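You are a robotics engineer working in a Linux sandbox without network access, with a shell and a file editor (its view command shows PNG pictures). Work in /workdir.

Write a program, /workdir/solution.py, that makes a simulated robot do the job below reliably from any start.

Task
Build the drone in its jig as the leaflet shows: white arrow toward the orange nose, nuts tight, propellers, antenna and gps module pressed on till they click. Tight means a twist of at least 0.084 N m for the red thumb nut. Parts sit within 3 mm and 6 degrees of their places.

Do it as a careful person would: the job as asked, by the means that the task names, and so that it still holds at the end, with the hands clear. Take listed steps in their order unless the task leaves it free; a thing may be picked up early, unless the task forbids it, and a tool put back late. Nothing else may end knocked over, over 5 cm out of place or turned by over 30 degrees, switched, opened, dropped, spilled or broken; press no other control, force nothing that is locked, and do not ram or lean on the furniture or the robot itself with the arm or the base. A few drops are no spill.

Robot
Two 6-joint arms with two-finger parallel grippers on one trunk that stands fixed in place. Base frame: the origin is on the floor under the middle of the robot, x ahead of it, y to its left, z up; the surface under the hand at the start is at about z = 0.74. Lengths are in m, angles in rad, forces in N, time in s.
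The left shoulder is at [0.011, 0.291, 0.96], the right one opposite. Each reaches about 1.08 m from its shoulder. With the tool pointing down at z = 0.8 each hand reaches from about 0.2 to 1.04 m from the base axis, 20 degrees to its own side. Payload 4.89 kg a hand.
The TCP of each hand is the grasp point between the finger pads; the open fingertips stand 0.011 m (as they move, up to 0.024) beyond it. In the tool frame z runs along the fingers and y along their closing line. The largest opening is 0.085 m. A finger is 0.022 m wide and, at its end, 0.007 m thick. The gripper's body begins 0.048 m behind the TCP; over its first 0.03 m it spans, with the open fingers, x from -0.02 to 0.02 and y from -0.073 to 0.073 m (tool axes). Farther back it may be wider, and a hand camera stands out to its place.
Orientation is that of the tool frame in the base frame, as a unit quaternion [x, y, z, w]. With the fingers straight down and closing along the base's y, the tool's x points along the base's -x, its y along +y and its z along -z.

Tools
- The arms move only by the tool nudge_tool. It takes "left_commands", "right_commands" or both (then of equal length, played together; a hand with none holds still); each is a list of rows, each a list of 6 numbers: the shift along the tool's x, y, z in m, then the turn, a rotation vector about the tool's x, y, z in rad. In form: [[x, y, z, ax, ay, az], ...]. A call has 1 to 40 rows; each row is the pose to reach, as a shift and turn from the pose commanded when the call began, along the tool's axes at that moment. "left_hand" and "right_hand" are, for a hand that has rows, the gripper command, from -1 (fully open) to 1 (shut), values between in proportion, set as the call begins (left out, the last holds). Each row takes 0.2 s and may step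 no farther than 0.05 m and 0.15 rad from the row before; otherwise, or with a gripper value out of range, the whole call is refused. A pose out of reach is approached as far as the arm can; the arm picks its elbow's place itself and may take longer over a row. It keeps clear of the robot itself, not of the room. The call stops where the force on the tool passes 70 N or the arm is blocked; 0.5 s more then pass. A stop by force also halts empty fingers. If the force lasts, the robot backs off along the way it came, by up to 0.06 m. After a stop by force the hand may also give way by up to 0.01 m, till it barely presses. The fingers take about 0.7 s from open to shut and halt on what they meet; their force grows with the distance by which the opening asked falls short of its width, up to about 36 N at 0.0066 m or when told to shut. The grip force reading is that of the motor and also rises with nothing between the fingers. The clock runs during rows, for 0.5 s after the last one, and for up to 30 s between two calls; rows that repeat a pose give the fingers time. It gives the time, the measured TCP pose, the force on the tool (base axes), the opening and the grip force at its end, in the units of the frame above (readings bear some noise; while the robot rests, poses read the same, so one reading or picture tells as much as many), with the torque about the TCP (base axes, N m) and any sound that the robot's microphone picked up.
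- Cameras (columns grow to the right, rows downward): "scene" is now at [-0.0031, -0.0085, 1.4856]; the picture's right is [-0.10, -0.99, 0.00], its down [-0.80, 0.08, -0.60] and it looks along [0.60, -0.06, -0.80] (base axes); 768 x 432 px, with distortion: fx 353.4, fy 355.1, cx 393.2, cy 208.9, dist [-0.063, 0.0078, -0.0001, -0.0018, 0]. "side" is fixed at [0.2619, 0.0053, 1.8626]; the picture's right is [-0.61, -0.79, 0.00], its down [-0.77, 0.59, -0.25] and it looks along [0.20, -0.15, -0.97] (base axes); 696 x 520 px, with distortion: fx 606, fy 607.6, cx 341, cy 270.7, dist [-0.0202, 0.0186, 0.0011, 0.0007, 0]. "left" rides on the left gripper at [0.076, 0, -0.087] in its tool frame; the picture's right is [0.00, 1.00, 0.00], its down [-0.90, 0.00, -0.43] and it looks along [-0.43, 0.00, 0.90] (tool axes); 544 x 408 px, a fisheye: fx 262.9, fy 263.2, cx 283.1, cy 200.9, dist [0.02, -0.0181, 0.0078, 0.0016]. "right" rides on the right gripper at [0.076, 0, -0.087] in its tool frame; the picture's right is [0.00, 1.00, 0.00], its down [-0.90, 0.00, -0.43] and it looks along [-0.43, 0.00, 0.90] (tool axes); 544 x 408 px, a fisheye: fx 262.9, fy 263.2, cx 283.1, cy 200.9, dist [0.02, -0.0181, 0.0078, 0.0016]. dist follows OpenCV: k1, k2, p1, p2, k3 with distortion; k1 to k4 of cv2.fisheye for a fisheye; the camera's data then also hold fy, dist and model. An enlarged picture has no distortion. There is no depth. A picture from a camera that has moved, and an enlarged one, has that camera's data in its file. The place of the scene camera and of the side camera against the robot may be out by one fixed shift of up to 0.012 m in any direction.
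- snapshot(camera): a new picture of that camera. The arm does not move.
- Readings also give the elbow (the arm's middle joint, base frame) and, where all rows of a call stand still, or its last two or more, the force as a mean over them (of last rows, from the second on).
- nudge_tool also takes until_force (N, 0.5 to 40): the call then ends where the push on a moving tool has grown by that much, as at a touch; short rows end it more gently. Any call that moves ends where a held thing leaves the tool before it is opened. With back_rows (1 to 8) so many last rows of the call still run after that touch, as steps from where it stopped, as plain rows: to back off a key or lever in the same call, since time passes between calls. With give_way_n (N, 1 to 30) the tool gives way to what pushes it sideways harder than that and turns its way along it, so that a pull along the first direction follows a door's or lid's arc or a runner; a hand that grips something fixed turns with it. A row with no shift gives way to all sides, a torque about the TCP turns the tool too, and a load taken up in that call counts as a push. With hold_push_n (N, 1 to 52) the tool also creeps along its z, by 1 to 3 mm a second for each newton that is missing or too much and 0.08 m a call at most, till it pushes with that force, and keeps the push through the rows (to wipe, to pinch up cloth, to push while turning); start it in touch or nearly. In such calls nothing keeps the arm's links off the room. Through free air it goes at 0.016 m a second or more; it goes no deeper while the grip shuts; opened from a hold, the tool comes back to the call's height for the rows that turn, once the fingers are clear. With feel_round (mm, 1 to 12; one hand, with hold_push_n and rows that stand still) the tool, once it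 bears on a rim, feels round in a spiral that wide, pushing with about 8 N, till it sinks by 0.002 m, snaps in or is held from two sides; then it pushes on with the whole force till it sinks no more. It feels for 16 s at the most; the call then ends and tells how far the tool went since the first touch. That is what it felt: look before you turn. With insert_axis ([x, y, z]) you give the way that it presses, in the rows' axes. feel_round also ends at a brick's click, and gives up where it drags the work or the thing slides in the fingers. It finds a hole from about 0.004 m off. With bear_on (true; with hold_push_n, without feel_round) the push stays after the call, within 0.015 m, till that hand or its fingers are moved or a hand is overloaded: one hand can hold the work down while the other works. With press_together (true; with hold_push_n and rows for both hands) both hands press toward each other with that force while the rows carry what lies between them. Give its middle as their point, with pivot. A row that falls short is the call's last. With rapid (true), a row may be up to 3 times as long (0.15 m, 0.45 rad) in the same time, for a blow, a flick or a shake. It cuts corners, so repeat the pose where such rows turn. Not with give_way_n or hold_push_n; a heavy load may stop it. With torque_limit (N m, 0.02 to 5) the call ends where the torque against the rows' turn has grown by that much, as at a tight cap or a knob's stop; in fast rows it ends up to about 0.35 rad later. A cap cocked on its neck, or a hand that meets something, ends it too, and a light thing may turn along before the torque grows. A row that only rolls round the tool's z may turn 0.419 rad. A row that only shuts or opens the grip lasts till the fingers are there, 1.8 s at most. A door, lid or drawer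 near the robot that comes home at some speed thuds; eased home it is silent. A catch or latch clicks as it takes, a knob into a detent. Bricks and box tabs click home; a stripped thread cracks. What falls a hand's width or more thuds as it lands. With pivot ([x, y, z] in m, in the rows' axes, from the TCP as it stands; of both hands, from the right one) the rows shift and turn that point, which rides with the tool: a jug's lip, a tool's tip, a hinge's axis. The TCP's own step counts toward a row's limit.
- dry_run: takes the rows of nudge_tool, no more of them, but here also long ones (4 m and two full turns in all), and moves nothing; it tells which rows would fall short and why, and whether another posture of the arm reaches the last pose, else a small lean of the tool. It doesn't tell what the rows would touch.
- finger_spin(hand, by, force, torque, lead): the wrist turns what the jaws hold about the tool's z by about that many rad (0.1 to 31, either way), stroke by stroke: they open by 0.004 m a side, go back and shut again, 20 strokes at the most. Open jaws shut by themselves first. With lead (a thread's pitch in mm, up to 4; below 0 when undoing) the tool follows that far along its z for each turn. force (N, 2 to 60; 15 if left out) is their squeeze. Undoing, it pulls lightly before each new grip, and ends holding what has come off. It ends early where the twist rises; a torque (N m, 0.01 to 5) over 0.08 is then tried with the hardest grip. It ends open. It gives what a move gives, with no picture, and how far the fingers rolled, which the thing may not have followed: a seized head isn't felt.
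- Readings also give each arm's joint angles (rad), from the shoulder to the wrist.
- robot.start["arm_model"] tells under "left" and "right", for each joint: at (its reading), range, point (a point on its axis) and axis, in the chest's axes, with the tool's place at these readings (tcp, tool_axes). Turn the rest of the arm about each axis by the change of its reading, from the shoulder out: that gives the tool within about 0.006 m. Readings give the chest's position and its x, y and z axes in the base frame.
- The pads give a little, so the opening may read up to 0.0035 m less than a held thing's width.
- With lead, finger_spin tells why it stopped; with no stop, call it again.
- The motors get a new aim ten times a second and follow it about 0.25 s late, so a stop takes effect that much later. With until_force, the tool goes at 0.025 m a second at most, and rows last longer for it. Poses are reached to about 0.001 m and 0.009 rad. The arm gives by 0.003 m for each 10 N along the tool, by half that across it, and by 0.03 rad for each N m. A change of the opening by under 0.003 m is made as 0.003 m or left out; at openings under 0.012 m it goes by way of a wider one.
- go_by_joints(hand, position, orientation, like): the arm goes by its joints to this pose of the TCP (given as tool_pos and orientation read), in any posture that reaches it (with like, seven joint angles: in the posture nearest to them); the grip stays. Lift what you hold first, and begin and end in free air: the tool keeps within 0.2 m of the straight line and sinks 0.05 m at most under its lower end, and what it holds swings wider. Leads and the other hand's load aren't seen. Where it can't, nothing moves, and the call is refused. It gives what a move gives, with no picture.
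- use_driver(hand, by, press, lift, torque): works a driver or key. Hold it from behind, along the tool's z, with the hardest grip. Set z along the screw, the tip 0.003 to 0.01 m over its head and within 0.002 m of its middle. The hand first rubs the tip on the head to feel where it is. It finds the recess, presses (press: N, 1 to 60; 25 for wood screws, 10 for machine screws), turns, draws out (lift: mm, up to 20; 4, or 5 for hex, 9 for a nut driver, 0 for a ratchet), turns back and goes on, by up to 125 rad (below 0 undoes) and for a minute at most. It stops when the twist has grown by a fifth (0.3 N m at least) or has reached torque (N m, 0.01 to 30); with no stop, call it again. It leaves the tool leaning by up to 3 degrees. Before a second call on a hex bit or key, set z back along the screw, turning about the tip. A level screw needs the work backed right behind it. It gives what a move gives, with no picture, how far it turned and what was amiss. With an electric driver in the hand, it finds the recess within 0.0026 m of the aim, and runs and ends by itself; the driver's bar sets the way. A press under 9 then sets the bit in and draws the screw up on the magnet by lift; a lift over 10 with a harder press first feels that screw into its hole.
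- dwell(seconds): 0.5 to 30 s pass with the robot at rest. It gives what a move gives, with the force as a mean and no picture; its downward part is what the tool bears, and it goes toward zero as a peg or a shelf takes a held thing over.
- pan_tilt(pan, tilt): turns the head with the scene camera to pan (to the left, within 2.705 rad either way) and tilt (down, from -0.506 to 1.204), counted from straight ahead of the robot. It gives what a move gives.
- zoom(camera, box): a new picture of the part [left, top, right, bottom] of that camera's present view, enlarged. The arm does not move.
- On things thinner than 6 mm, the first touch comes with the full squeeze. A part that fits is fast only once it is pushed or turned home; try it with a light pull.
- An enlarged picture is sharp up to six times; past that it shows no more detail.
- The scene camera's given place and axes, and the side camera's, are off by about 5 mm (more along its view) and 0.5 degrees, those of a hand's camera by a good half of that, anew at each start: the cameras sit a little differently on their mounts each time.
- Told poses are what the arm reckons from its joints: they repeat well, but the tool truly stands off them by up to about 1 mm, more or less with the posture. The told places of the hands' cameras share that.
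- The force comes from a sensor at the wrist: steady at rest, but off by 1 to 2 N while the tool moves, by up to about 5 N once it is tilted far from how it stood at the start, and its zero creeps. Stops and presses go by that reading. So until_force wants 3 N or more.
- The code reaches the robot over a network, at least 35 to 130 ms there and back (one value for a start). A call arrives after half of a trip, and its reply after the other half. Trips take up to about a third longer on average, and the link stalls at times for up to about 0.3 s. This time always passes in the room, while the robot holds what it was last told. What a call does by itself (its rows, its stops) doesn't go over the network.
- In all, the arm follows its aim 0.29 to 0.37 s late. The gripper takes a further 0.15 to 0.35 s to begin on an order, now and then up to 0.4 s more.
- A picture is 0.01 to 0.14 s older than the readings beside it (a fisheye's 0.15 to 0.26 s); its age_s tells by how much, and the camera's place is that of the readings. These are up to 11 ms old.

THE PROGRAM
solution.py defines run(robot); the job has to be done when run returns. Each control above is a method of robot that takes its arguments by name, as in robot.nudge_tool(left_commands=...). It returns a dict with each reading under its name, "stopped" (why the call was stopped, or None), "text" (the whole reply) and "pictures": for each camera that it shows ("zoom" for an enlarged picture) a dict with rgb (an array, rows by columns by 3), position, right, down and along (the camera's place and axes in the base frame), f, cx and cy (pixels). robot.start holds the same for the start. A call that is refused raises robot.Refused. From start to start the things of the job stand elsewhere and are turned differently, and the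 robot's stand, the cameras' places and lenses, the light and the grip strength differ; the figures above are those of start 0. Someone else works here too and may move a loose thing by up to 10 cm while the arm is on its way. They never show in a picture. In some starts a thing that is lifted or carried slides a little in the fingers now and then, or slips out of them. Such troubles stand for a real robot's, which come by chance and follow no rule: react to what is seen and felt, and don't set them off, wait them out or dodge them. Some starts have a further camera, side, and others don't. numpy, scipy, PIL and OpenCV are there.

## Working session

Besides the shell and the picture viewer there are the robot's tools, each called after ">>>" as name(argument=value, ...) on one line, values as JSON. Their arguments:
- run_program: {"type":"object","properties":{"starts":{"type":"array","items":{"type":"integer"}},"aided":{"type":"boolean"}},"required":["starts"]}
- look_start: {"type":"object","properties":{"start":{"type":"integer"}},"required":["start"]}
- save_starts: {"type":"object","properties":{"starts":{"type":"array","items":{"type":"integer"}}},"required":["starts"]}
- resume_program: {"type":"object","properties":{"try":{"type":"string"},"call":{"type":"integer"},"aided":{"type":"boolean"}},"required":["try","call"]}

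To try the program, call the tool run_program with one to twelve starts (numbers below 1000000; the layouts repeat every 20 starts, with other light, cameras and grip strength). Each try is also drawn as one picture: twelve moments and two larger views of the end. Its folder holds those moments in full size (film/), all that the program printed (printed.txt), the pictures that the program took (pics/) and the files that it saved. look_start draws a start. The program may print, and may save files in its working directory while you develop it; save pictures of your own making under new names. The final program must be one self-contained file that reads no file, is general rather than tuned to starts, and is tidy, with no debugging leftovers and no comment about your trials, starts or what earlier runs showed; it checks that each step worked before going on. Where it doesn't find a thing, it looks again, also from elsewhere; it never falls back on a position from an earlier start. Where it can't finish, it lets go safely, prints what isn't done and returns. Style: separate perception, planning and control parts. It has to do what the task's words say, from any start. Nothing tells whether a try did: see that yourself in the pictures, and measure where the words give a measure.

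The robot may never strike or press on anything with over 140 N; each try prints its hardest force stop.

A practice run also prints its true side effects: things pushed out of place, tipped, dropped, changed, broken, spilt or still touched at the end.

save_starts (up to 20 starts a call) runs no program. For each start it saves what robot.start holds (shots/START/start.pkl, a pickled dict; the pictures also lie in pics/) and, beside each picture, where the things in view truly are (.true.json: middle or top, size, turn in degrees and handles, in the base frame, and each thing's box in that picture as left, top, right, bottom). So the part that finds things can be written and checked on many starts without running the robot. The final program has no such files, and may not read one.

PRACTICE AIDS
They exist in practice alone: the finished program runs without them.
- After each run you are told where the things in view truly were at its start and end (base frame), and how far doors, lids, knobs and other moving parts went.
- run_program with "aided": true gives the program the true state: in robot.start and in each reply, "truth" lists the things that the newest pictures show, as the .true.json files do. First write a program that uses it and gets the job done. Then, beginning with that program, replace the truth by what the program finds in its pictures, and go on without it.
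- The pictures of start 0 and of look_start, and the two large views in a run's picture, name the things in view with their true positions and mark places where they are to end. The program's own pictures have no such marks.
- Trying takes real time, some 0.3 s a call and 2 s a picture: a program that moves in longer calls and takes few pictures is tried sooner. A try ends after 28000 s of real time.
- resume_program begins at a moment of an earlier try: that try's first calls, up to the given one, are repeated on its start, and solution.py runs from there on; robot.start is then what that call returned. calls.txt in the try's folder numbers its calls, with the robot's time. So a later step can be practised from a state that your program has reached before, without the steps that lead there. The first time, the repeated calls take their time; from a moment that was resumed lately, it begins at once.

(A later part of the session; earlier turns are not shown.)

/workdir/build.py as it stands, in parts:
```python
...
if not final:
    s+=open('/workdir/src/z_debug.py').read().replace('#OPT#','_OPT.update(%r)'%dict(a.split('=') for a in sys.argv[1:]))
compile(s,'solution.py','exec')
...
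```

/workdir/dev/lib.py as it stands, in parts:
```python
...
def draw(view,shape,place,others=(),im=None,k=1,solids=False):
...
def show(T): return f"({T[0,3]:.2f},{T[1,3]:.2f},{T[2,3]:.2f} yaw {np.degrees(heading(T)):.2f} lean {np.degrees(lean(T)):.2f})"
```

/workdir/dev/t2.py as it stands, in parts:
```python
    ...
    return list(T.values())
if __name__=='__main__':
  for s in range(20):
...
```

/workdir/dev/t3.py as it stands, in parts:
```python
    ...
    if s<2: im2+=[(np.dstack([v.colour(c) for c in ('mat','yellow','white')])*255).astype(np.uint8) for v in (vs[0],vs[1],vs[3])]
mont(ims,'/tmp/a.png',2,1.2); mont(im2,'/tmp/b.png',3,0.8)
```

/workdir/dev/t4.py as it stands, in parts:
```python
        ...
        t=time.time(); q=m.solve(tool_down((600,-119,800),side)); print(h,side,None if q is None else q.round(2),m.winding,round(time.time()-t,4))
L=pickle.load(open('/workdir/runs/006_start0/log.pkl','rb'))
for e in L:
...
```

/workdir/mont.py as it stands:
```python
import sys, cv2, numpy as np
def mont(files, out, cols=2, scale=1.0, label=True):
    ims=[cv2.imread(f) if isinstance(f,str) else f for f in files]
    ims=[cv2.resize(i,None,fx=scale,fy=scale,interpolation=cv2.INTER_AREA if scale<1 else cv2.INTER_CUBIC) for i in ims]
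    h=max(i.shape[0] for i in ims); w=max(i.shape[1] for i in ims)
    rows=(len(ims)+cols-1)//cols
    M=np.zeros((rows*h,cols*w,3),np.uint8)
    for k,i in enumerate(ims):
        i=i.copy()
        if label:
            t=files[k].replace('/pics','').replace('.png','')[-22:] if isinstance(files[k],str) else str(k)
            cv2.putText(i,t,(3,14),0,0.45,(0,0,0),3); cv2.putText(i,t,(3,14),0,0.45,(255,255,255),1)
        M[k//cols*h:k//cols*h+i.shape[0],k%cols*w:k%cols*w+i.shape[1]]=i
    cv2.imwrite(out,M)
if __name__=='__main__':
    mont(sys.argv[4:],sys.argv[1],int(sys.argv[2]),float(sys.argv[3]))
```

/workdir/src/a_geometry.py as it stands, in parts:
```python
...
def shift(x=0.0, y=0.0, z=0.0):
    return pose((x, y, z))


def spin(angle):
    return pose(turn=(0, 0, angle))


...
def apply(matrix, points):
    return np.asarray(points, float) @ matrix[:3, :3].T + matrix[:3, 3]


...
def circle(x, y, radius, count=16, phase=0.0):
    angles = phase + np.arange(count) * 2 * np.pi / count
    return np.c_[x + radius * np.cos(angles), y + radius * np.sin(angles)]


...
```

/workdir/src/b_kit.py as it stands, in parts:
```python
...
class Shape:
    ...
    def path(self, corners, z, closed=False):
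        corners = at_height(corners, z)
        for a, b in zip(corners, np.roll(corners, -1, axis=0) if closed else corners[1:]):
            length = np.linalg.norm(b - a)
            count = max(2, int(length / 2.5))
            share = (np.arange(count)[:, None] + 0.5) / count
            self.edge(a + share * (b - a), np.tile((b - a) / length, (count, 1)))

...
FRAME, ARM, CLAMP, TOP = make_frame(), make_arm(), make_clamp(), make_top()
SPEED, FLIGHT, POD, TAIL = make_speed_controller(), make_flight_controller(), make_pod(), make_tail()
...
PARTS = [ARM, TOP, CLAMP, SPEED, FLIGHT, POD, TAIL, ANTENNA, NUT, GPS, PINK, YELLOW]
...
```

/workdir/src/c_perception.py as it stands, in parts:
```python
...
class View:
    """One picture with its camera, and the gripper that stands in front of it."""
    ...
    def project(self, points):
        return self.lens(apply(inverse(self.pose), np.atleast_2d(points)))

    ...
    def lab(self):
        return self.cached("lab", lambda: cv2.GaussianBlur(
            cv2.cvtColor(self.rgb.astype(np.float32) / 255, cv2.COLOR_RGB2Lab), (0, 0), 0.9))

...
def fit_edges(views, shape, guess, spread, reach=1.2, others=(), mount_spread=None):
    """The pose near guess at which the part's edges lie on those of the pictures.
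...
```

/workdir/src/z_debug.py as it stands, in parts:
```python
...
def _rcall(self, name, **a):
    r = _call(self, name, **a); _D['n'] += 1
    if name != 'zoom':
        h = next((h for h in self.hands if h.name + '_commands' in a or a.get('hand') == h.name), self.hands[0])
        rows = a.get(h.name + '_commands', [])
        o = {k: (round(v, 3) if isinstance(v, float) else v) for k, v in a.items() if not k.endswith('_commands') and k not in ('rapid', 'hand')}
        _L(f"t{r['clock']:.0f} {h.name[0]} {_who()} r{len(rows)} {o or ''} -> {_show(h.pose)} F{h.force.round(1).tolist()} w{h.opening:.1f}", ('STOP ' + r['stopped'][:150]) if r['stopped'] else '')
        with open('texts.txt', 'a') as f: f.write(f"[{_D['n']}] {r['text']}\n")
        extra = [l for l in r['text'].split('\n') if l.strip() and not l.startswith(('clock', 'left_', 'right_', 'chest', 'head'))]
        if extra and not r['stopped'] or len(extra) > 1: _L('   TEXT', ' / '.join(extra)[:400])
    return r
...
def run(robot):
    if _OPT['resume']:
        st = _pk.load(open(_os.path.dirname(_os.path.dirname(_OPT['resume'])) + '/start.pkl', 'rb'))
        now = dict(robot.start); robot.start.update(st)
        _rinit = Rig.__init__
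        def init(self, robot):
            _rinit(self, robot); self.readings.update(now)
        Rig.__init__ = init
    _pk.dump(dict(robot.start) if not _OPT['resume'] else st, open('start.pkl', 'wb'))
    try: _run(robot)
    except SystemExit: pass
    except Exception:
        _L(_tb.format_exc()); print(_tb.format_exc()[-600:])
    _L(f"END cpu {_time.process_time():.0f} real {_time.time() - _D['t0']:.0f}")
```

```bash
cd /workdir; git add -A >/dev/null; git commit -qm "first pipeline"; cat > dev/fv.py <<'E'
# python3 fv.py run n [n ...]   draws the fits made at these call numbers (n:k = only the k-th fit), or the plain view
from lib import *
import glob,os
SH={s.name:s for s in [FRAME]+PARTS}
def loadall(p):
    out=[]
    with open(p,'rb') as f:
        while True:
            try: out.append(pickle.load(f))
            except EOFError: return out
def rundir(r): return sorted(glob.glob(f'/workdir/runs/{r}*'))[0] if '_' not in r else '/workdir/runs/'+r.replace('_','_start') if 'start' not in r else '/workdir/runs/'+r
class Run:
    def __init__(s,r):
        s.d=rundir(r); s.raw={e[0]:e for e in loadall(s.d+'/views.pkl')}; s.fits=loadall(s.d+'/fits.pkl')
        for f in s.fits: f['others']=[(p,SH[n].solids) for p,n in f['others']]
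    def view(s,n):
        _,p,j,m,t,o,b=s.raw[n]; return View({**p,'rgb':cv2.imdecode(j,1)},m,t,o,b)
if __name__=='__main__':
    ims=[]; k=float(os.environ.get('K',1)); cols=int(os.environ.get('C',3))
    for a in sys.argv[1:]:
        if '_' in a or (len(a)==3 and a[0]=='0') or a[0]=='r': R=Run(a.lstrip('r')); continue
        plain=a.endswith('p'); a=a.rstrip('p')
        n=int(a.split(':')[0]); fs=[f for f in R.fits if f['n']==n]
        if ':' in a: fs=[fs[int(a.split(':')[1])]]
        best={}
        for f in fs:
            if f['shape'] not in best or f['support']>best[f['shape']]['support']: best[f['shape']]=f
        v=R.view(n); im=cv2.resize(v.rgb[...,::-1],None,fx=k,fy=k,interpolation=cv2.INTER_CUBIC).copy()
        if not plain:
            for f in best.values(): draw(v,SH[f['shape']],f['pose'],f['others'],im,k)
        cv2.putText(im,f"{os.path.basename(R.d)} {n} "+' '.join(f"{f['support']:.2f}" for f in best.values()),(25,14),0,0.45,(255,255,0),1)
        ims.append(im)
    mont(ims,'/tmp/a.png',min(cols,len(ims)),label=False)
E
sed -n '/items/,/=== clamp/p' runs/008_start0/log.txt | head -34 | cut -c1-210; echo ...; sed -n '/=== clamp/,$p' runs/008_start0/log.txt | grep -v 'follow<travel' | cut -c1-200
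```

```text
[25] items [('base ', 562, -119), ('motor', 726, -29), ('motor', 495, -157), ('motor', 526, -44), ('motor', 446, -1), ('top p', 710, -402), ('clamp', 711, -299), ('speed', 521, -253), ('fligh', 518, -357), ('ca
[25] === motor arm right at (440.8,-131.0,754.5 y-25.7 l8.0) cost 4.7 cpu 5 real 58
[26] t40 l follow<travel r10  -> (514.1,261.9,1050.5 y-179.7 l0.3) F[0.6, 0.5, -0.5] w85.1 
[26]    TEXT left joints allow a turn about the tool's z of: [2.967, -2.967]
[27] t42 r follow<travel r10  -> (489.8,-155.0,873.5 y154.1 l0.2) F[-0.2, -0.3, 0.9] w85.1 
[27]    TEXT right joints allow a turn about the tool's z of: [2.269, -3.665]
[28]    fit locate<inspect motor arm v[28] (439.2,-134.8,753.3 y-24.1 l10.0) s0.80/257 d(0.17 0.73 1.75 | 3.8 1.3 0.1)
[28]    fit locate<inspect motor arm v[28] (439.2,-134.8,753.3 y-24.1 l10.0) s0.79/257 d(3.95 0.52 -9.68 | 2.9 -9.5 0.4)
[28]    fit locate<inspect motor arm v[28] (439.2,-134.8,753.3 y-24.1 l10.0) s0.79/257 d(0.94 0.52 -1.30 | 2.9 -1.5 0.1)
[28]    fit locate<inspect motor arm v[28] (439.2,-134.8,753.3 y-24.1 l10.0) s0.78/258 d(-1.02 0.52 8.69 | 2.9 7.6 -0.1)
[29] t44 r follow<travel r5 {'right_hand': 0.44} -> (455.6,-146.5,824.2 y156.1 l10.1) F[-0.3, -0.1, 1.2] w24.5 
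[29]    TEXT right joints allow a turn about the tool's z of: [2.269, -3.84]
[30]    fit pick<do motor arm v[28, 30] (439.2,-135.0,752.8 y-24.1 l9.7) s0.69/509 d(0.05 -0.19 -0.48 | -0.3 0.2 -0.1)
[31] t46 r follow<pick r3  -> (458.0,-146.4,813.8 y155.7 l9.7) F[-0.1, 0.4, 0.8] w24.5 
[31]    TEXT right joints allow a turn about the tool's z of: [2.269, -3.84]
[32] t48 r advance<pick r8 {'until_force': 6} -> (463.3,-146.9,779.1 y155.7 l9.7) F[-0.3, 0.1, 0.8] w24.5 
[32]    TEXT right joints allow a turn about the tool's z of: [2.269, -3.84]
[33] t49 r set_fingers<pick r1 {'right_hand': 1.0} -> (463.2,-147.1,778.1 y155.7 l9.7) F[-0.3, 0.2, 0.8] w14.0 
[33]    TEXT right joints allow a turn about the tool's z of: [2.269, -3.84]
[34] t51 r follow<pick r3  -> (463.3,-146.9,800.9 y155.7 l9.7) F[-0.7, 0.7, 0.3] w14.0 
[34]    TEXT right joints allow a turn about the tool's z of: [2.269, -3.84]
[34]    plan Grip(x=31, tips=-3, side=3.141592653589793, width=13.8, cost=0.0, lift=3.5) lift 0.0 cost 4.7
[35] t54 r follow<travel r11  -> (648.8,-65.5,829.9 y-135.3 l0.3) F[-0.1, -0.2, 0.4] w14.0 
[35]    TEXT right joints allow a turn about the tool's z of: [3.491, -2.618]
[36]    fit line_up<set_in motor arm v[36] (626.7,-86.5,809.5 y44.3 l0.7) s0.90/87 d(0.18 0.63 0.08 | 0.3 0.3 -0.4)
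[36]    fit line_up<set_in base plate v[36] (594.6,-119.1,750.0 y179.8 l0.0) s0.73/62 d(0.16 -0.29 -0.02 | 0.0 -0.0 -0.0)
[37] t55 r follow<line_up r3  -> (648.3,-66.6,829.6 y-134.8 l0.5) F[-0.3, -0.3, -0.3] w14.0 
[37]    TEXT right joints allow a turn about the tool's z of: [3.491, -2.618]
[38] t57 r advance<set_in r6 {'until_force': 4} -> (648.4,-66.3,822.3 y-134.8 l0.5) F[-0.1, 0.1, 0.1] w14.0 
[38]    TEXT right joints allow a turn about the tool's z of: [3.491, -2.618]
[39] t60 r advance<set_in r13 {'until_force': 8} -> (648.0,-66.1,785.6 y-134.8 l0.5) F[-0.7, 0.0, 0.2] w14.0 
[39]    TEXT right joints allow a turn about the tool's z of: [3.491, -2.618]
[40] t62 r advance<set_in r4 {'until_force': 5} -> (648.2,-66.1,783.8 y-134.8 l0.3) F[-0.8, -0.3, 4.6] w14.0 
[40]    TEXT right joints allow a turn about the tool's z of: [3.491, -2.618]
...
[98] === clamp plate right at (711.5,-299.5,759.0 y0.0 l0.0) cost 6.0 cpu 7 real 298
[99]    TEXT left joints allow a turn about the tool's z of: [2.967, -2.967]
[100]    TEXT right joints allow a turn about the tool's z of: [2.967, -2.967]
[101]    fit locate<inspect clamp plate v[101] (710.0,-299.5,758.4 y-0.2 l0.4) s0.82/228 d(0.12 -0.06 -0.63 | -0.1 -0.4 -0.2)
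[101]    fit locate<inspect clamp plate v[101] (710.0,-299.5,758.4 y-0.2 l0.4) s0.82/228 d(0.12 -0.06 -0.63 | -0.1 -0.4 -0.2)
[102]    TEXT right joints allow a turn about the tool's z of: [2.967, -2.967]
[103]    fit pick<do clamp plate v[101, 103] (710.0,-299.5,757.9 y-0.2 l0.5) s0.82/439 d(-0.00 0.01 -0.46 | 0.2 -0.1 -0.0)
[104] t155 r follow<pick r3  -> (709.5,-299.4,785.6 y179.7 l0.6) F[0.1, 0.5, 0.4] w56.0 
[104]    TEXT right joints allow a turn about the tool's z of: [2.967, -2.967]
[105] t156 r advance<pick r2 {'until_force': 6} -> (709.9,-299.3,776.8 y179.7 l0.6) F[-0.6, 0.1, 0.6] w56.0 
[105]    TEXT right joints allow a turn about the tool's z of: [2.967, -2.967]
[106] t158 r set_fingers<pick r1 {'right_hand': 1.0} -> (710.0,-299.2,777.0 y179.7 l0.6) F[-0.5, 0.3, 0.9] w45.8 
[106]    TEXT right joints allow a turn about the tool's z of: [2.967, -2.967]
[107] t159 r follow<pick r3  -> (710.3,-299.3,798.4 y179.7 l0.6) F[-0.5, 0.4, -0.4] w45.8 
[107]    TEXT right joints allow a turn about the tool's z of: [2.967, -2.967]
[107]    plan Grip(x=0, tips=-3, side=3.141592653589793, width=45.7, cost=0.0, lift=3.5) lift 0.0 cost 6.0
[108]    TEXT right joints allow a turn about the tool's z of: [2.618, -3.316]
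[109]    fit line_up<set_in clamp plate v[109] (594.4,-119.0,810.2 y-0.5 l1.7) s0.83/162 d(0.27 0.56 1.07 | 1.9 0.1 -0.5)
[109]    fit line_up<set_in base plate v[109] (594.6,-119.3,750.0 y179.8 l0.0) s0.78/134 d(0.16 -0.07 -0.04 | -0.0 -0.0 0.1)
[110] t164 r follow<line_up r3  -> (594.3,-119.4,827.1 y180.0 l1.8) F[-0.4, 0.2, 0.1] w45.8 
[110]    TEXT right joints allow a turn about the tool's z of: [2.618, -3.316]
[111]    fit line_up<set_in clamp plate v[111] (594.2,-119.5,809.2 y-0.5 l0.1) s0.86/162 d(-0.29 -0.07 0.08 | -0.0 0.0 0.0)
[111]    fit line_up<set_in base plate v[111] (594.3,-119.4,750.0 y179.8 l0.0) s0.79/131 d(0.46 -0.05 -0.03 | -0.0 -0.0 0.1)
[112] t166 r advance<set_in r6 {'until_force': 4} -> (594.4,-119.6,820.4 y180.0 l1.8) F[-0.3, -0.1, 0.7] w45.8 
[112]    TEXT right joints allow a turn about the tool's z of: [2.618, -3.316]
[113] t168 r advance<set_in r11 {'until_force': 8} -> (594.9,-119.4,787.9 y180.0 l1.8) F[-0.3, -0.2, 0.4] w45.8 
[113]    TEXT right joints allow a turn about the tool's z of: [2.618, -3.316]
[114] t170 r advance<set_in r4 {'until_force': 5} -> (594.9,-119.7,785.5 y180.0 l1.8) F[-0.1, 0.1, 1.4] w45.8 STOP stopped in row 4 (right hand): the force on the tool changed by as much as was asked;
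[114]    TEXT right joints allow a turn about the tool's z of: [2.618, -3.316] / stopped in row 4 (right hand): the force on the tool changed by as much as was asked; the commanded pose now lies on th
[115] t171 r set_fingers<set_in r1 {'right_hand': -0.24} -> (595.0,-119.7,785.5 y180.0 l1.8) F[-0.1, 0.0, 1.0] w52.8 
[115]    TEXT right joints allow a turn about the tool's z of: [2.618, -3.316]
[116] t173 r follow<set_in r3  -> (594.4,-118.3,837.6 y180.0 l1.8) F[-0.6, 0.4, 0.2] w52.8 
[116]    TEXT right joints allow a turn about the tool's z of: [2.618, -3.316]
[117]    fit set_in<do clamp plate v[117] (595.2,-119.3,767.6 y-0.4 l0.3) s0.86/194 d(0.81 0.10 -0.37 | 0.2 -0.3 -0.2)
[117] === speed controller right at (521.0,-252.7,750.0 y122.9 l0.0) cost 4.4 cpu 7 real 348
[118]    TEXT right joints allow a turn about the tool's z of: [1.92, -4.014]
[119]    fit locate<inspect speed controller v[119] (518.8,-255.3,749.4 y122.4 l0.3) s0.91/204 d(-0.22 0.02 -0.59 | -0.1 0.3 -0.5)
[119]    fit locate<inspect speed controller v[119] (518.8,-255.3,749.4 y122.4 l0.3) s0.91/204 d(-0.22 0.02 -0.59 | -0.1 0.3 -0.5)
[120]    TEXT right joints allow a turn about the tool's z of: [1.92, -4.014]
[121]    fit pick<do speed controller v[119, 121] (518.9,-255.4,749.1 y122.4 l0.4) s0.94/406 d(-0.06 -0.01 -0.35 | -0.0 0.0 -0.0)
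[122] t178 r follow<pick r3  -> (519.2,-255.1,784.7 y122.0 l0.6) F[-0.2, -0.3, 0.8] w52.8 
[122]    TEXT right joints allow a turn about the tool's z of: [1.92, -4.014]
[123] t180 r advance<pick r3 {'until_force': 6} -> (518.6,-255.1,771.8 y122.0 l0.6) F[-0.4, -0.4, 0.8] w52.8 
[123]    TEXT right joints allow a turn about the tool's z of: [1.92, -4.014]
[124] t182 r set_fingers<pick r1 {'right_hand': 1.0} -> (518.5,-255.4,772.7 y122.0 l0.6) F[-0.9, -0.1, 0.3] w42.0 
[124]    TEXT right joints allow a turn about the tool's z of: [1.92, -4.014]
[125] t183 r follow<pick r3  -> (518.5,-255.5,794.4 y122.0 l0.6) F[-0.3, -0.2, -0.4] w42.0 
[125]    TEXT right joints allow a turn about the tool's z of: [1.92, -4.014]
[125]    plan Grip(x=0, tips=1.2, side=0, width=41.7, cost=0.0, lift=1) lift 0.0 cost 4.5
[126]    TEXT right joints allow a turn about the tool's z of: [2.618, -3.316]
[127]    fit line_up<set_in speed controller v[127] (595.2,-118.7,794.7 y-180.0 l1.0) s0.95/193 d(-0.26 -0.29 0.33 | 0.6 0.0 0.3)
[127]    fit line_up<set_in base plate v[127] (594.5,-119.5,749.9 y179.9 l0.0) s0.89/125 d(0.30 0.13 -0.13 | -0.0 -0.0 0.1)
[128] t187 r follow<line_up r3  -> (594.7,-119.9,819.2 y179.8 l0.6) F[-0.3, 0.1, 0.2] w42.0 
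[128]    TEXT right joints allow a turn about the tool's z of: [2.618, -3.316]
[129] t189 r advance<set_in r6 {'until_force': 4} -> (593.7,-119.8,812.3 y179.8 l0.5) F[-0.1, 0.0, 0.5] w42.0 
[129]    TEXT right joints allow a turn about the tool's z of: [2.618, -3.316]
[130] t191 r advance<set_in r6 {'until_force': 8} -> (594.1,-120.1,794.9 y179.8 l0.5) F[-0.1, 0.4, 0.5] w42.0 
[130]    TEXT right joints allow a turn about the tool's z of: [2.618, -3.316]
[131] t192 r advance<set_in r3 {'until_force': 5} -> (594.3,-120.1,793.1 y179.8 l0.6) F[-0.6, -0.3, 3.3] w42.0 
[131]    TEXT right joints allow a turn about the tool's z of: [2.618, -3.316]
[132] t194 r set_fingers<set_in r1 {'right_hand': -0.146} -> (594.3,-120.1,792.0 y179.8 l0.6) F[-0.2, 0.3, 0.6] w48.6 
[132]    TEXT right joints allow a turn about the tool's z of: [2.618, -3.316]
[133] t195 r follow<set_in r3  -> (594.1,-120.8,827.8 y179.8 l0.6) F[0.0, -0.1, -0.1] w48.6 
[133]    TEXT right joints allow a turn about the tool's z of: [2.618, -3.316]
[134]    fit set_in<do speed controller v[134] (594.6,-119.3,769.7 y180.0 l0.0) s0.93/184 d(-0.08 -0.20 -0.64 | -0.0 0.0 0.1)
[134] === flight controller right at (517.5,-356.6,750.0 y155.7 l0.0) cost 7.2 cpu 8 real 400
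[135]    TEXT right joints allow a turn about the tool's z of: [4.189, -1.745]
[136]    fit locate<inspect flight controller v[136] (517.0,-356.3,749.5 y156.4 l0.3) s0.94/193 d(-0.20 -0.02 -0.50 | -0.3 -0.1 -0.8)
[136]    fit locate<inspect flight controller v[136] (517.0,-356.3,749.5 y156.4 l0.3) s0.94/193 d(-0.20 -0.02 -0.50 | -0.3 -0.1 -0.8)
[137]    TEXT right joints allow a turn about the tool's z of: [2.793, -3.316]
[138]    fit pick<do flight controller v[136, 138] (516.9,-356.4,749.1 y156.4 l0.4) s0.80/381 d(0.02 0.13 -0.39 | 0.3 0.5 -0.0)
[139] t202 r follow<pick r3  -> (516.7,-356.7,785.3 y156.5 l0.4) F[0.0, 0.2, 0.7] w48.6 
[139]    TEXT right joints allow a turn about the tool's z of: [2.793, -3.316]
[140] t203 r advance<pick r3 {'until_force': 6} -> (516.7,-355.5,773.2 y156.5 l0.4) F[-0.2, 0.1, 0.3] w48.6 
[140]    TEXT right joints allow a turn about the tool's z of: [2.793, -3.316]
[141] t205 r set_fingers<pick r1 {'right_hand': 1.0} -> (516.7,-355.6,773.2 y156.3 l0.5) F[0.2, 0.2, 0.6] w38.1 
[141]    TEXT right joints allow a turn about the tool's z of: [2.793, -3.316]
[142] t206 r follow<pick r3  -> (516.6,-355.9,794.7 y156.3 l0.5) F[0.1, -0.1, -0.1] w38.1 
[142]    TEXT right joints allow a turn about the tool's z of: [2.793, -3.316]
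[142]    plan Grip(x=0, tips=1.2, side=0.0, width=37.7, cost=0.0, lift=1) lift 0.0 cost 6.0
[143]    TEXT right joints allow a turn about the tool's z of: [2.618, -3.316]
[144]    fit line_up<set_in flight controller v[144] (595.2,-118.9,795.3 y178.8 l0.7) s0.98/182 d(-0.47 -0.74 0.18 | -0.4 -0.3 -0.9)
[144]    fit line_up<set_in base plate v[144] (594.3,-119.5,749.9 y179.9 l0.0) s0.85/118 d(0.46 0.05 -0.12 | 0.0 -0.0 0.2)
[145] t211 r follow<line_up r3  -> (594.4,-120.0,819.1 y-179.4 l0.5) F[-0.2, 0.1, 0.0] w38.1 
[145]    TEXT right joints allow a turn about the tool's z of: [2.618, -3.316]
[146] t213 r advance<set_in r6 {'until_force': 4} -> (593.7,-119.9,811.6 y-179.3 l0.5) F[-0.2, 0.1, 0.4] w38.1 
[146]    TEXT right joints allow a turn about the tool's z of: [2.618, -3.316]
[147] t214 r advance<set_in r3 {'until_force': 8} -> (594.4,-120.0,805.6 y-179.3 l0.5) F[-0.5, 0.2, 0.5] w38.1 
[147]    TEXT right joints allow a turn about the tool's z of: [2.618, -3.316]
[148] t216 r advance<set_in r4 {'until_force': 5} -> (594.2,-119.8,802.3 y-179.3 l0.6) F[-0.9, -0.2, 3.2] w38.1 
[148]    TEXT right joints allow a turn about the tool's z of: [2.618, -3.316]
[149] t217 r set_fingers<set_in r1 {'right_hand': -0.052} -> (594.4,-119.7,801.4 y-179.3 l1.0) F[-0.5, 0.1, 0.8] w45.1 
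[149]    TEXT right joints allow a turn about the tool's z of: [2.618, -3.316]
[150] t218 r follow<set_in r3  -> (594.4,-119.6,828.6 y-179.3 l1.0) F[0.2, -0.2, 0.1] w45.1 
[150]    TEXT right joints allow a turn about the tool's z of: [2.618, -3.316]
[151]    fit set_in<do flight controller v[151] (595.1,-119.2,779.2 y179.9 l0.1) s0.97/178 d(-0.72 -0.22 -0.21 | -0.0 0.1 -0.1)
[151] === camera pod right at (634.1,-294.8,750.0 y-178.6 l0.0) cost 6.4 cpu 8 real 455
[152]    TEXT right joints allow a turn about the tool's z of: [2.967, -2.967]
[153]    fit locate<inspect camera pod v[153] (633.2,-297.3,749.4 y179.8 l0.6) s0.88/108 d(-0.57 -0.25 -0.63 | -0.0 0.6 -0.2)
[153]    fit locate<inspect camera pod v[153] (633.2,-297.3,749.4 y179.8 l0.6) s0.88/108 d(-0.57 -0.25 -0.63 | -0.0 0.6 -0.2)
[154]    TEXT right joints allow a turn about the tool's z of: [2.967, -2.967]
[155]    fit pick<do camera pod v[153, 155] (633.2,-297.3,749.4 y179.8 l0.6) s0.87/108 d(-0.02 -0.01 -0.01 | -0.0 0.0 -0.0)
[156] t224 r follow<pick r3  -> (607.7,-297.6,801.2 y179.7 l0.5) F[-0.6, 0.4, 0.5] w35.3 
[156]    TEXT right joints allow a turn about the tool's z of: [2.967, -2.967]
[157] t226 r advance<pick r5 {'until_force': 6} -> (608.1,-296.7,780.8 y179.7 l0.5) F[-0.5, -0.3, 0.8] w35.3 
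[157]    TEXT right joints allow a turn about the tool's z of: [2.967, -2.967]
[158] t227 r set_fingers<pick r1 {'right_hand': 1.0} -> (608.2,-296.7,780.9 y179.7 l0.7) F[-0.7, 0.6, 0.8] w25.9 
[158]    TEXT right joints allow a turn about the tool's z of: [2.967, -2.967]
[159] t228 r follow<pick r3  -> (608.1,-296.9,803.0 y179.7 l0.7) F[-0.3, -0.1, -0.5] w25.9 
[159]    TEXT right joints allow a turn about the tool's z of: [2.967, -2.967]
[159]    plan Grip(x=25, tips=8, side=0, width=25.0, cost=1.5, lift=4) lift 0.0 cost 6.4
[160]    TEXT right joints allow a turn about the tool's z of: [2.618, -3.316]
[161]    fit line_up<set_in camera pod v[161] (562.7,-119.1,808.6 y179.7 l0.5) s0.00/0 d(0.00 0.00 0.00 | 0.0 0.0 0.0)
[161] MISHAP the camera pod isn't seen in the fingers
[161] Traceback (most recent call last):
  File "solution.py", line 1574, in run
    try: _run(robot)
         ~~~~^^^^^^^
  File "solution.py", line 1474, in run
    Job(robot).run()
    ~~~~~~~~~~~~~~^^
  File "solution.py", line 1469, in run
    self.do(places)
    ~~~~~~~^^^^^^^^
  File "solution.py", line 1464, in do
    self.set_in(self.pick(plan))
    ~~~~~~~~~~~^^^^^^^^^^^^^^^^^
  File "solution.py", line 1437, in set_in
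    seat = self.line_up(plan, height)
  File "solution.py", line 1415, in line_up
    raise Mishap(f"the {item.shape.name} isn't seen in the fingers")
<run_path>.Mishap: the camera pod isn't seen in the fingers

[161] END cpu 8 real 477bash: git: command not found
bash: git: command not found
```

```bash
cd /workdir; python3 - <<'E'
s=open('src/z_debug.py').read()
s=s.replace("not l.startswith(('clock', 'left_', 'right_', 'chest', 'head'))]","not l.startswith(('clock', 'left', 'right', 'chest', 'head', 'stopped in'))]").replace("if extra and not r['stopped'] or len(extra) > 1:","if extra:")
s=s.replace("('STOP ' + r['stopped'][:150])","('STOP ' + r['stopped'].replace('stopped in ', '').replace('the force on the tool changed by as much as was asked', 'touch').split('; the commanded')[0][:150])")
s=s.replace("print(_tb.format_exc()[-600:])","print(_tb.format_exc()[-120:])")
open('src/z_debug.py','w').write(s)
E
grep -A22 '^\[114\]' runs/008_start0/texts.txt | cut -c1-300 | grep -v '^left\|^chest'; cd dev; python3 fv.py 008 36 109 127 153 155p 161p
```

```text
[114] clock: 170.0
right_tool_pos: [0.5949, -0.1197, 0.7865]
right_orientation: [0.0, 1.0, -0.016, 0.0]
right_ft_force: [-0.1, 0.1, 1.4]
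right_wrist_torque: [0.01, -0.01, 0.01]
right_grip_width: 0.0458
right_grasp_force: 35.5
right_joint angles: [0.304, 0.583, 0.0, 1.803, 2.375, 1.6, 0.304]
right_elbow: [0.2808, -0.343, 1.3149]
right joints allow a turn about the tool's z of: [2.618, -3.316]
head pan, tilt: [-0.103, 0.927]
stopped in row 4 (right hand): the force on the tool changed by as much as was asked; the commanded pose now lies on the row's line, as far along as the tool got
[115] clock: 171.3
```

View /tmp/a.png

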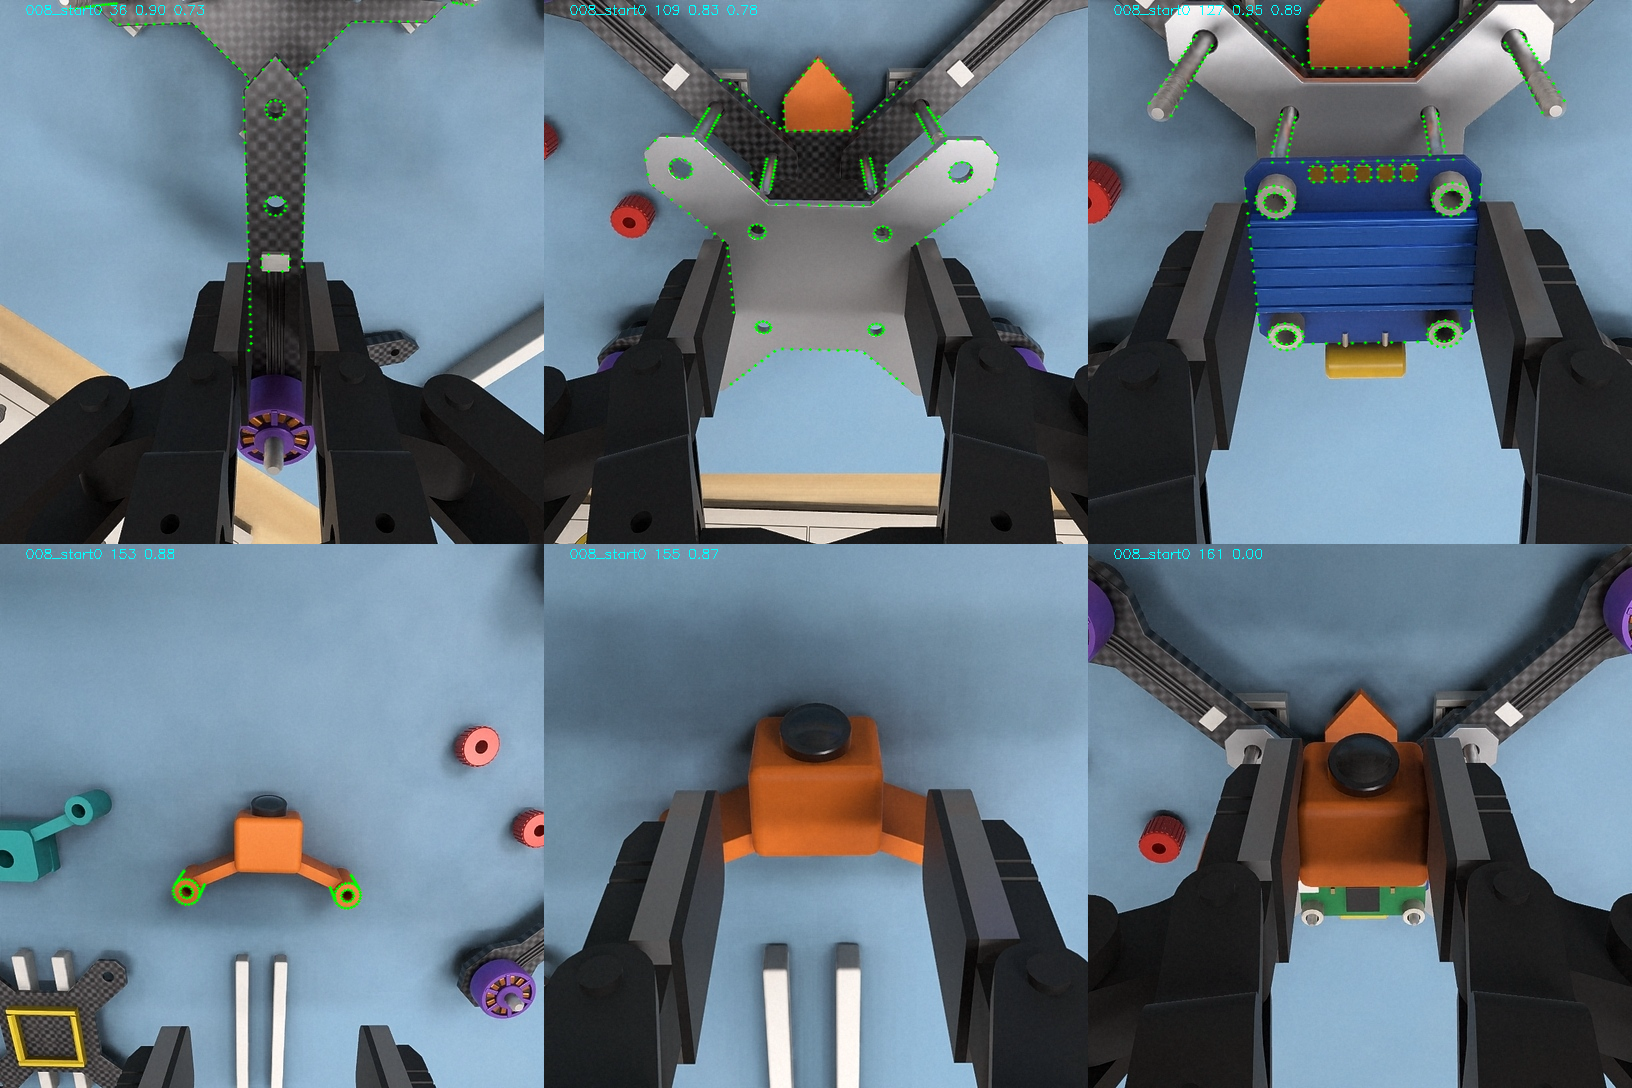

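```bash
cd /workdir/dev; cat dimfit.py | head -70; cat > v2.py <<'E'
from lib import *
mount=pickle.load(open('mount0.pkl','rb'))
L=pickle.load(open('/workdir/runs/004_start0/log.pkl','rb'))
ims=[e[1]['rgb'][...,::-1] for t in ('pod','tail') for e in L if e[0]==t]
mont(ims,'/tmp/a.png',4,0.75)
E
python3 v2.py
```

```text
# development tool: fit part dimensions + camera mount to multi-view pictures
import sys, pickle
sys.path.insert(0,'/workdir/src'); sys.path.insert(0,'/workdir')
from a_geometry import *
from mont import mont
class V:
    def __init__(s,p):
        s.rgb=p['rgb']; s.f=p['f']; s.c=np.array([p['cx'],p['cy']])
        s.told=np.eye(4); R=np.array([p['right'],p['down'],p['along']]).T
        u,_,vt=np.linalg.svd(R); s.told[:3,:3]=u@vt; s.told[:3,3]=p['position']*1000
        lab=cv2.cvtColor(s.rgb.astype(np.float32)/255,cv2.COLOR_RGB2Lab)
        s.lab=cv2.GaussianBlur(lab,(0,0),0.8)
    def proj(s,mount,P):
        q=apply(inverse(s.told@mount),P); return q[:,:2]/q[:,2:]*s.f+s.c
class M:
    def __init__(s): s.P=[];s.T=[];s.posts=[];s.sol=[];s.side=[]
    def ring(s,x,y,z,r,n=20,side=0):
        a=np.arange(n)*2*np.pi/n
        s.P.append(np.c_[x+r*np.cos(a),y+r*np.sin(a),np.full(n,z)]); s.T.append(np.c_[-np.sin(a),np.cos(a),0*a])
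    def line(s,p,q,n=6,m=0.12):
        p,q=np.array(p,float),np.array(q,float); t=np.linspace(m,1-m,n)[:,None]
        s.P.append(p+(q-p)*t); s.T.append(np.tile((q-p)/np.linalg.norm(q-p),(n,1)))
    def poly(s,o,z,n=6,closed=True):
        o=at_height(o,z)
        for i in range(len(o)-(0 if closed else 1)): s.line(o[i],o[(i+1)%len(o)],n)
    def post(s,x,y,z0,z1,r0,r1=None,n=8):
        for t in np.linspace(0.1,0.9,n):
            for sg in (-1,1): s.posts.append((x,y,z0+(z1-z0)*t,sg*(r0+((r1 or r0)-r0)*t)))
    def solid(s,o,z0,z1): s.sol.append((np.array(o),z0,z1))
    def samples(s,eye):
        P=list(s.P);T=list(s.T)
        if s.posts:
            q=np.array(s.posts); d=eye[:2]-q[:,:2]; D=np.linalg.norm(d,axis=1)[:,None]; d=d/D
            r=q[:,3:]; k=np.clip(np.abs(r)/D,0,1)
            P.append(np.c_[q[:,:2]+r*np.sqrt(1-k*k)*np.c_[-d[:,1],d[:,0]]+np.abs(r)*k*d,q[:,2]]); T.append(np.tile([0,0,1.],(len(q),1)))
        return np.vstack(P),np.vstack(T)
    def visible(s,P,eye):
        vis=np.ones(len(P),bool); d=eye-P
        for o,z0,z1 in s.sol:
            c=o.mean(0); oo=c+(o-c)*(1-0.25/np.linalg.norm(o-c,axis=1)[:,None])
            t0=np.maximum((z0+0.1-P[:,2])/d[:,2],0.002); t1=(z1-0.1-P[:,2])/d[:,2]
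            vis&=~((t1>t0)&crosses(oo,P[:,:2]+d[:,:2]*t0[:,None],P[:,:2]+d[:,:2]*t1[:,None]))
        return vis
def dimfit(views,build,dims,T0,mount0,free_mount=False,free_pose=(1,1,1,0,0,1),reach=(1.5,1.0,0.6,0.4,0.25,0.15,0.1),out=None,viewslack=0.15,scale=1.0,fixed=()):
    K=list(dims); nv=len(views)
    x0=np.r_[np.zeros(12),[dims[k] for k in K],np.zeros(3*nv)]
    sig=np.r_[np.array([5,5,5,.2,.2,.2])*np.maximum(free_pose,1e-6),np.array([3,3,3,.006,.006,.006])*(1 if free_mount else 1e-6),[1e-5 if k in fixed else 1.0 for k in K],np.full(3*nv,viewslack)]
    def model(x):
        m=M(); build(m,type('D',(),dict(zip(K,x[12:12+len(K)])))); return m
    def trace(x,full=False):
        m=model(x); o=[]
        for i,v in enumerate(views):
            T=shift(*x[12+len(K)+3*i:15+len(K)+3*i])@T0@twist(x[:6]); mo=mount0@twist(x[6:12])
            eye=apply(inverse(T),(v.told@mo)[:3,3]); P,Tn=m.samples(eye); uv=v.proj(mo,apply(T,P))
            if full:
                t=v.proj(mo,apply(T,P+0.1*Tn))-uv; ln=np.linalg.norm(t,axis=1); t/=ln[:,None]
                k=v.f/np.linalg.norm(eye-P.mean(0))
                o.append((uv,np.c_[t[:,1],-t[:,0]],m.visible(P,eye)&(ln>0.02*k)&(uv>3).all(1)&(uv<np.array(v.rgb.shape[1::-1])-3).all(1),k))
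            else: o.append(uv)
        return o
    x=x0.copy(); steps=np.where(sig<0.5,1e-4,1e-2)
    for rc in reach:
        tr=trace(x,True); C=[];W=[]
        for v,(uv,n,vis,k) in zip(views,tr):
            L=int(2.5*rc*k)+3; d=np.arange(-L-1,L+1.01,0.5); prof=0
            for tt in (-1.5,0,1.5):
                g=(uv[:,None]+d[None,:,None]*n[:,None]+tt*np.c_[-n[:,1],n[:,0]][:,None]).astype(np.float32)
                prof=prof+cv2.remap(v.lab,g[...,0],g[...,1],cv2.INTER_LINEAR,borderMode=cv2.BORDER_REPLICATE)/3
            s=np.linalg.norm(prof[:,2:]-prof[:,:-2],axis=2); d=d[1:-1]
            a,b,c=s[:,:-2],s[:,1:-1],s[:,2:]; pk=(b>=a)&(b>c)&(b>1.0)
```

View /tmp/a.png

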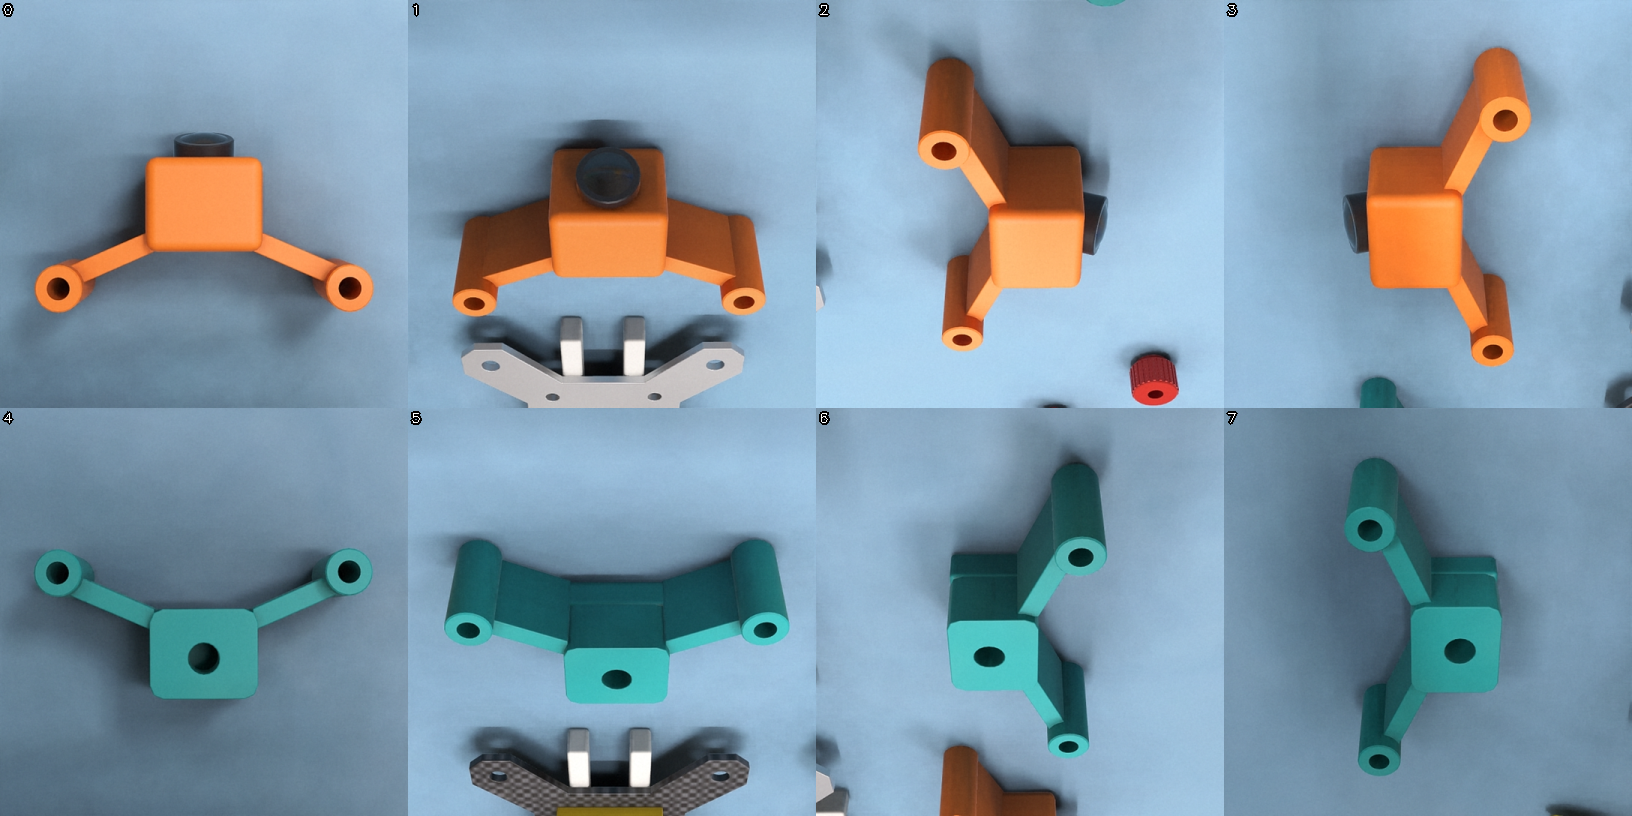

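```bash
cd /workdir/dev; grep -n "pod" d*.py | head -5; sed -n '70,100p' dimfit.py | cut -c1-200; cat > d5.py <<'E'
from fv import *
from scipy.optimize import minimize
mount=pickle.load(open('mount0.pkl','rb'))
L=pickle.load(open('/workdir/runs/004_start0/log.pkl','rb'))
vs=[View(e[1],mount,tp(e[2]),85) for e in L if e[0]=='pod']
f=fit_edges(vs,POD,shift(633.2,-297.3,750)@spin(np.pi),(2,2,.01,.03),2.0); print(show(f.pose),f.support)
R=Run('008'); v2=R.view(155); P2=[q for q in R.fits if q['n']==155][0]['pose']
def grad(v):
    g=v.lab(); return cv2.GaussianBlur(np.sqrt((cv2.Sobel(g,cv2.CV_32F,1,0)**2+cv2.Sobel(g,cv2.CV_32F,0,1)**2).sum(2)),(0,0),1.0)
G={id(v):np.minimum(grad(v),40) for v in vs+[v2]}
def sc(v,P,pts):
    u=v.project(apply(P,pts)).astype(np.float32); return cv2.remap(G[id(v)],u[None,:,0].copy(),u[None,:,1].copy(),cv2.INTER_LINEAR).mean()
def lens(x): c=circle(0,x[1],x[2],30); return np.c_[np.full(30,x[0]),c]
best=max((minimize(lambda x:-sum(sc(v,P,lens(x)) for v,P in ((vs[0],f.pose),(vs[1],f.pose),(vs[2],f.pose),(vs[3],f.pose),(v2,P2))),x0,method='Nelder-Mead') for x0 in itertools.product((32,33,34),(11,12,13),(6.5,))),key=lambda r:-r.fun); print(best.x,best.fun)
for v,P in ((vs[1],f.pose),(v2,P2)):
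    for z,xs in ((22.5,np.arange(6,11,.1)),(0,np.arange(26,31,.1))):
        s=[sc(v,P,np.c_[np.full(10,x),np.linspace(-10,10,10),np.full(10,z)]) for x in xs]; print(z,xs[np.argmax(s)].round(1),end='; ')
ims=[]
for v,P in ((vs[1],f.pose),(vs[2],f.pose),(v2,P2)):
    im=v.rgb[...,::-1].copy()
    for p in v.project(apply(P,lens(best.x))): cv2.circle(im,tuple(p.round().astype(int)),1,(0,255,0),-1)
    ims.append(im)
mont(ims,'/tmp/a.png',3,0.8)
E
python3 d5.py
```

```text
d2.py:14:def pod(m,d):
d2.py:18:    pod(m,d); m.ring(d.hx,0,d.hz,d.hr)
d2.py:21:T,_,D=dimfit(VS['pod'],pod,dict(b=31.82,ro=5.1,ri=2.4),pose((633.5,-298,774),(0,0,np.pi)),mount,out='/tmp/pod.png')
d2.py:22:ims.append(ortho(VS['pod'][0],mount,T,-1,(-10,50,-40,12),k=9))
            a,b,c=s[:,:-2],s[:,1:-1],s[:,2:]; pk=(b>=a)&(b>c)&(b>1.0)
            sub=d[1:-1]+0.25*(a-c)/np.minimum(a-2*b+c,-1e-6)
            st=np.where(pk,b,0)*vis[:,None]; idx=np.argsort(-st,axis=1)[:,:5]
            C.append(np.take_along_axis(sub,idx,1)/k); W.append(np.minimum(np.take_along_axis(st,idx,1),8)**2)
        C=np.vstack(C);W=np.vstack(W); UV=np.vstack([t[0] for t in tr]); N=np.vstack([t[1]/t[3] for t in tr]); VIS=np.concatenate([t[2] for t in tr])
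        J=np.zeros((len(UV),len(x)))
        for j in range(len(x)):
            if sig[j]<2e-5: continue
            y=x.copy(); y[j]+=steps[j]; J[:,j]=((np.vstack(trace(y))-UV)*N).sum(1)/steps[j]
        dx=np.zeros(len(x))
        for it in range(8):
            e=C-(J@dx)[:,None]; w=W*np.exp(-0.5*(e/rc)**2); w=w/(w.sum(1,keepdims=True)+3.0)
            ws=w.sum(1); tgt=(w*C).sum(1)/np.maximum(ws,1e-9)
            A=(J.T*ws)@J/0.3**2+np.diag(1/sig**2)
            dx=np.linalg.solve(A,(J.T*ws)@tgt/0.3**2-(x-x0)/sig**2)
        x=x+dx
    sd=np.sqrt(np.diag(np.linalg.inv(A)))
    T=T0@twist(x[:6]); mo=mount0@twist(x[6:12])
    print('pose',untwist(T).round(3),'support %.2f'%(ws[VIS].mean()))
    if free_mount: print('mount',repr(untwist(mo).round(5)))
    print(' '.join(f'{k}={x[12+i]:.2f}' +(f'(+-{sd[12+i]:.1f})' if sd[12+i]>0.2 else '') for i,k in enumerate(K)))
    print('view shifts',x[12+len(K):].reshape(-1,3).round(2).tolist())
    if out:
        ims=[];o=0
        for v,(uv,n,vis,k) in zip(views,trace(x,True)):
            im=cv2.resize(v.rgb[...,::-1],None,fx=2,fy=2,interpolation=cv2.INTER_CUBIC)
            for p,ok,w in zip(uv,vis,ws[o:o+len(uv)]):
                if ok: cv2.circle(im,tuple(((p*2+0.5)*16).astype(int)),24,(0,255,0) if w>0.5 else (0,0,255),-1,cv2.LINE_AA,4)
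            o+=len(uv); lo=np.maximum(uv.min(0)*2-25,0).astype(int); hi=(uv.max(0)*2+25).astype(int)
            ims.append(im[lo[1]:hi[1],lo[0]:hi[0]])
        mont(ims,out,2,scale)
(632.80,-297.36,750.43 yaw 179.90 lean 0.22) 0.9445910290237467
[3.53076199e+01 8.57129833e+00 3.20816148e-03] -162.06741333007812
22.5 7.1; 0 27.1; 22.5 7.4; 0 28.0; 
```

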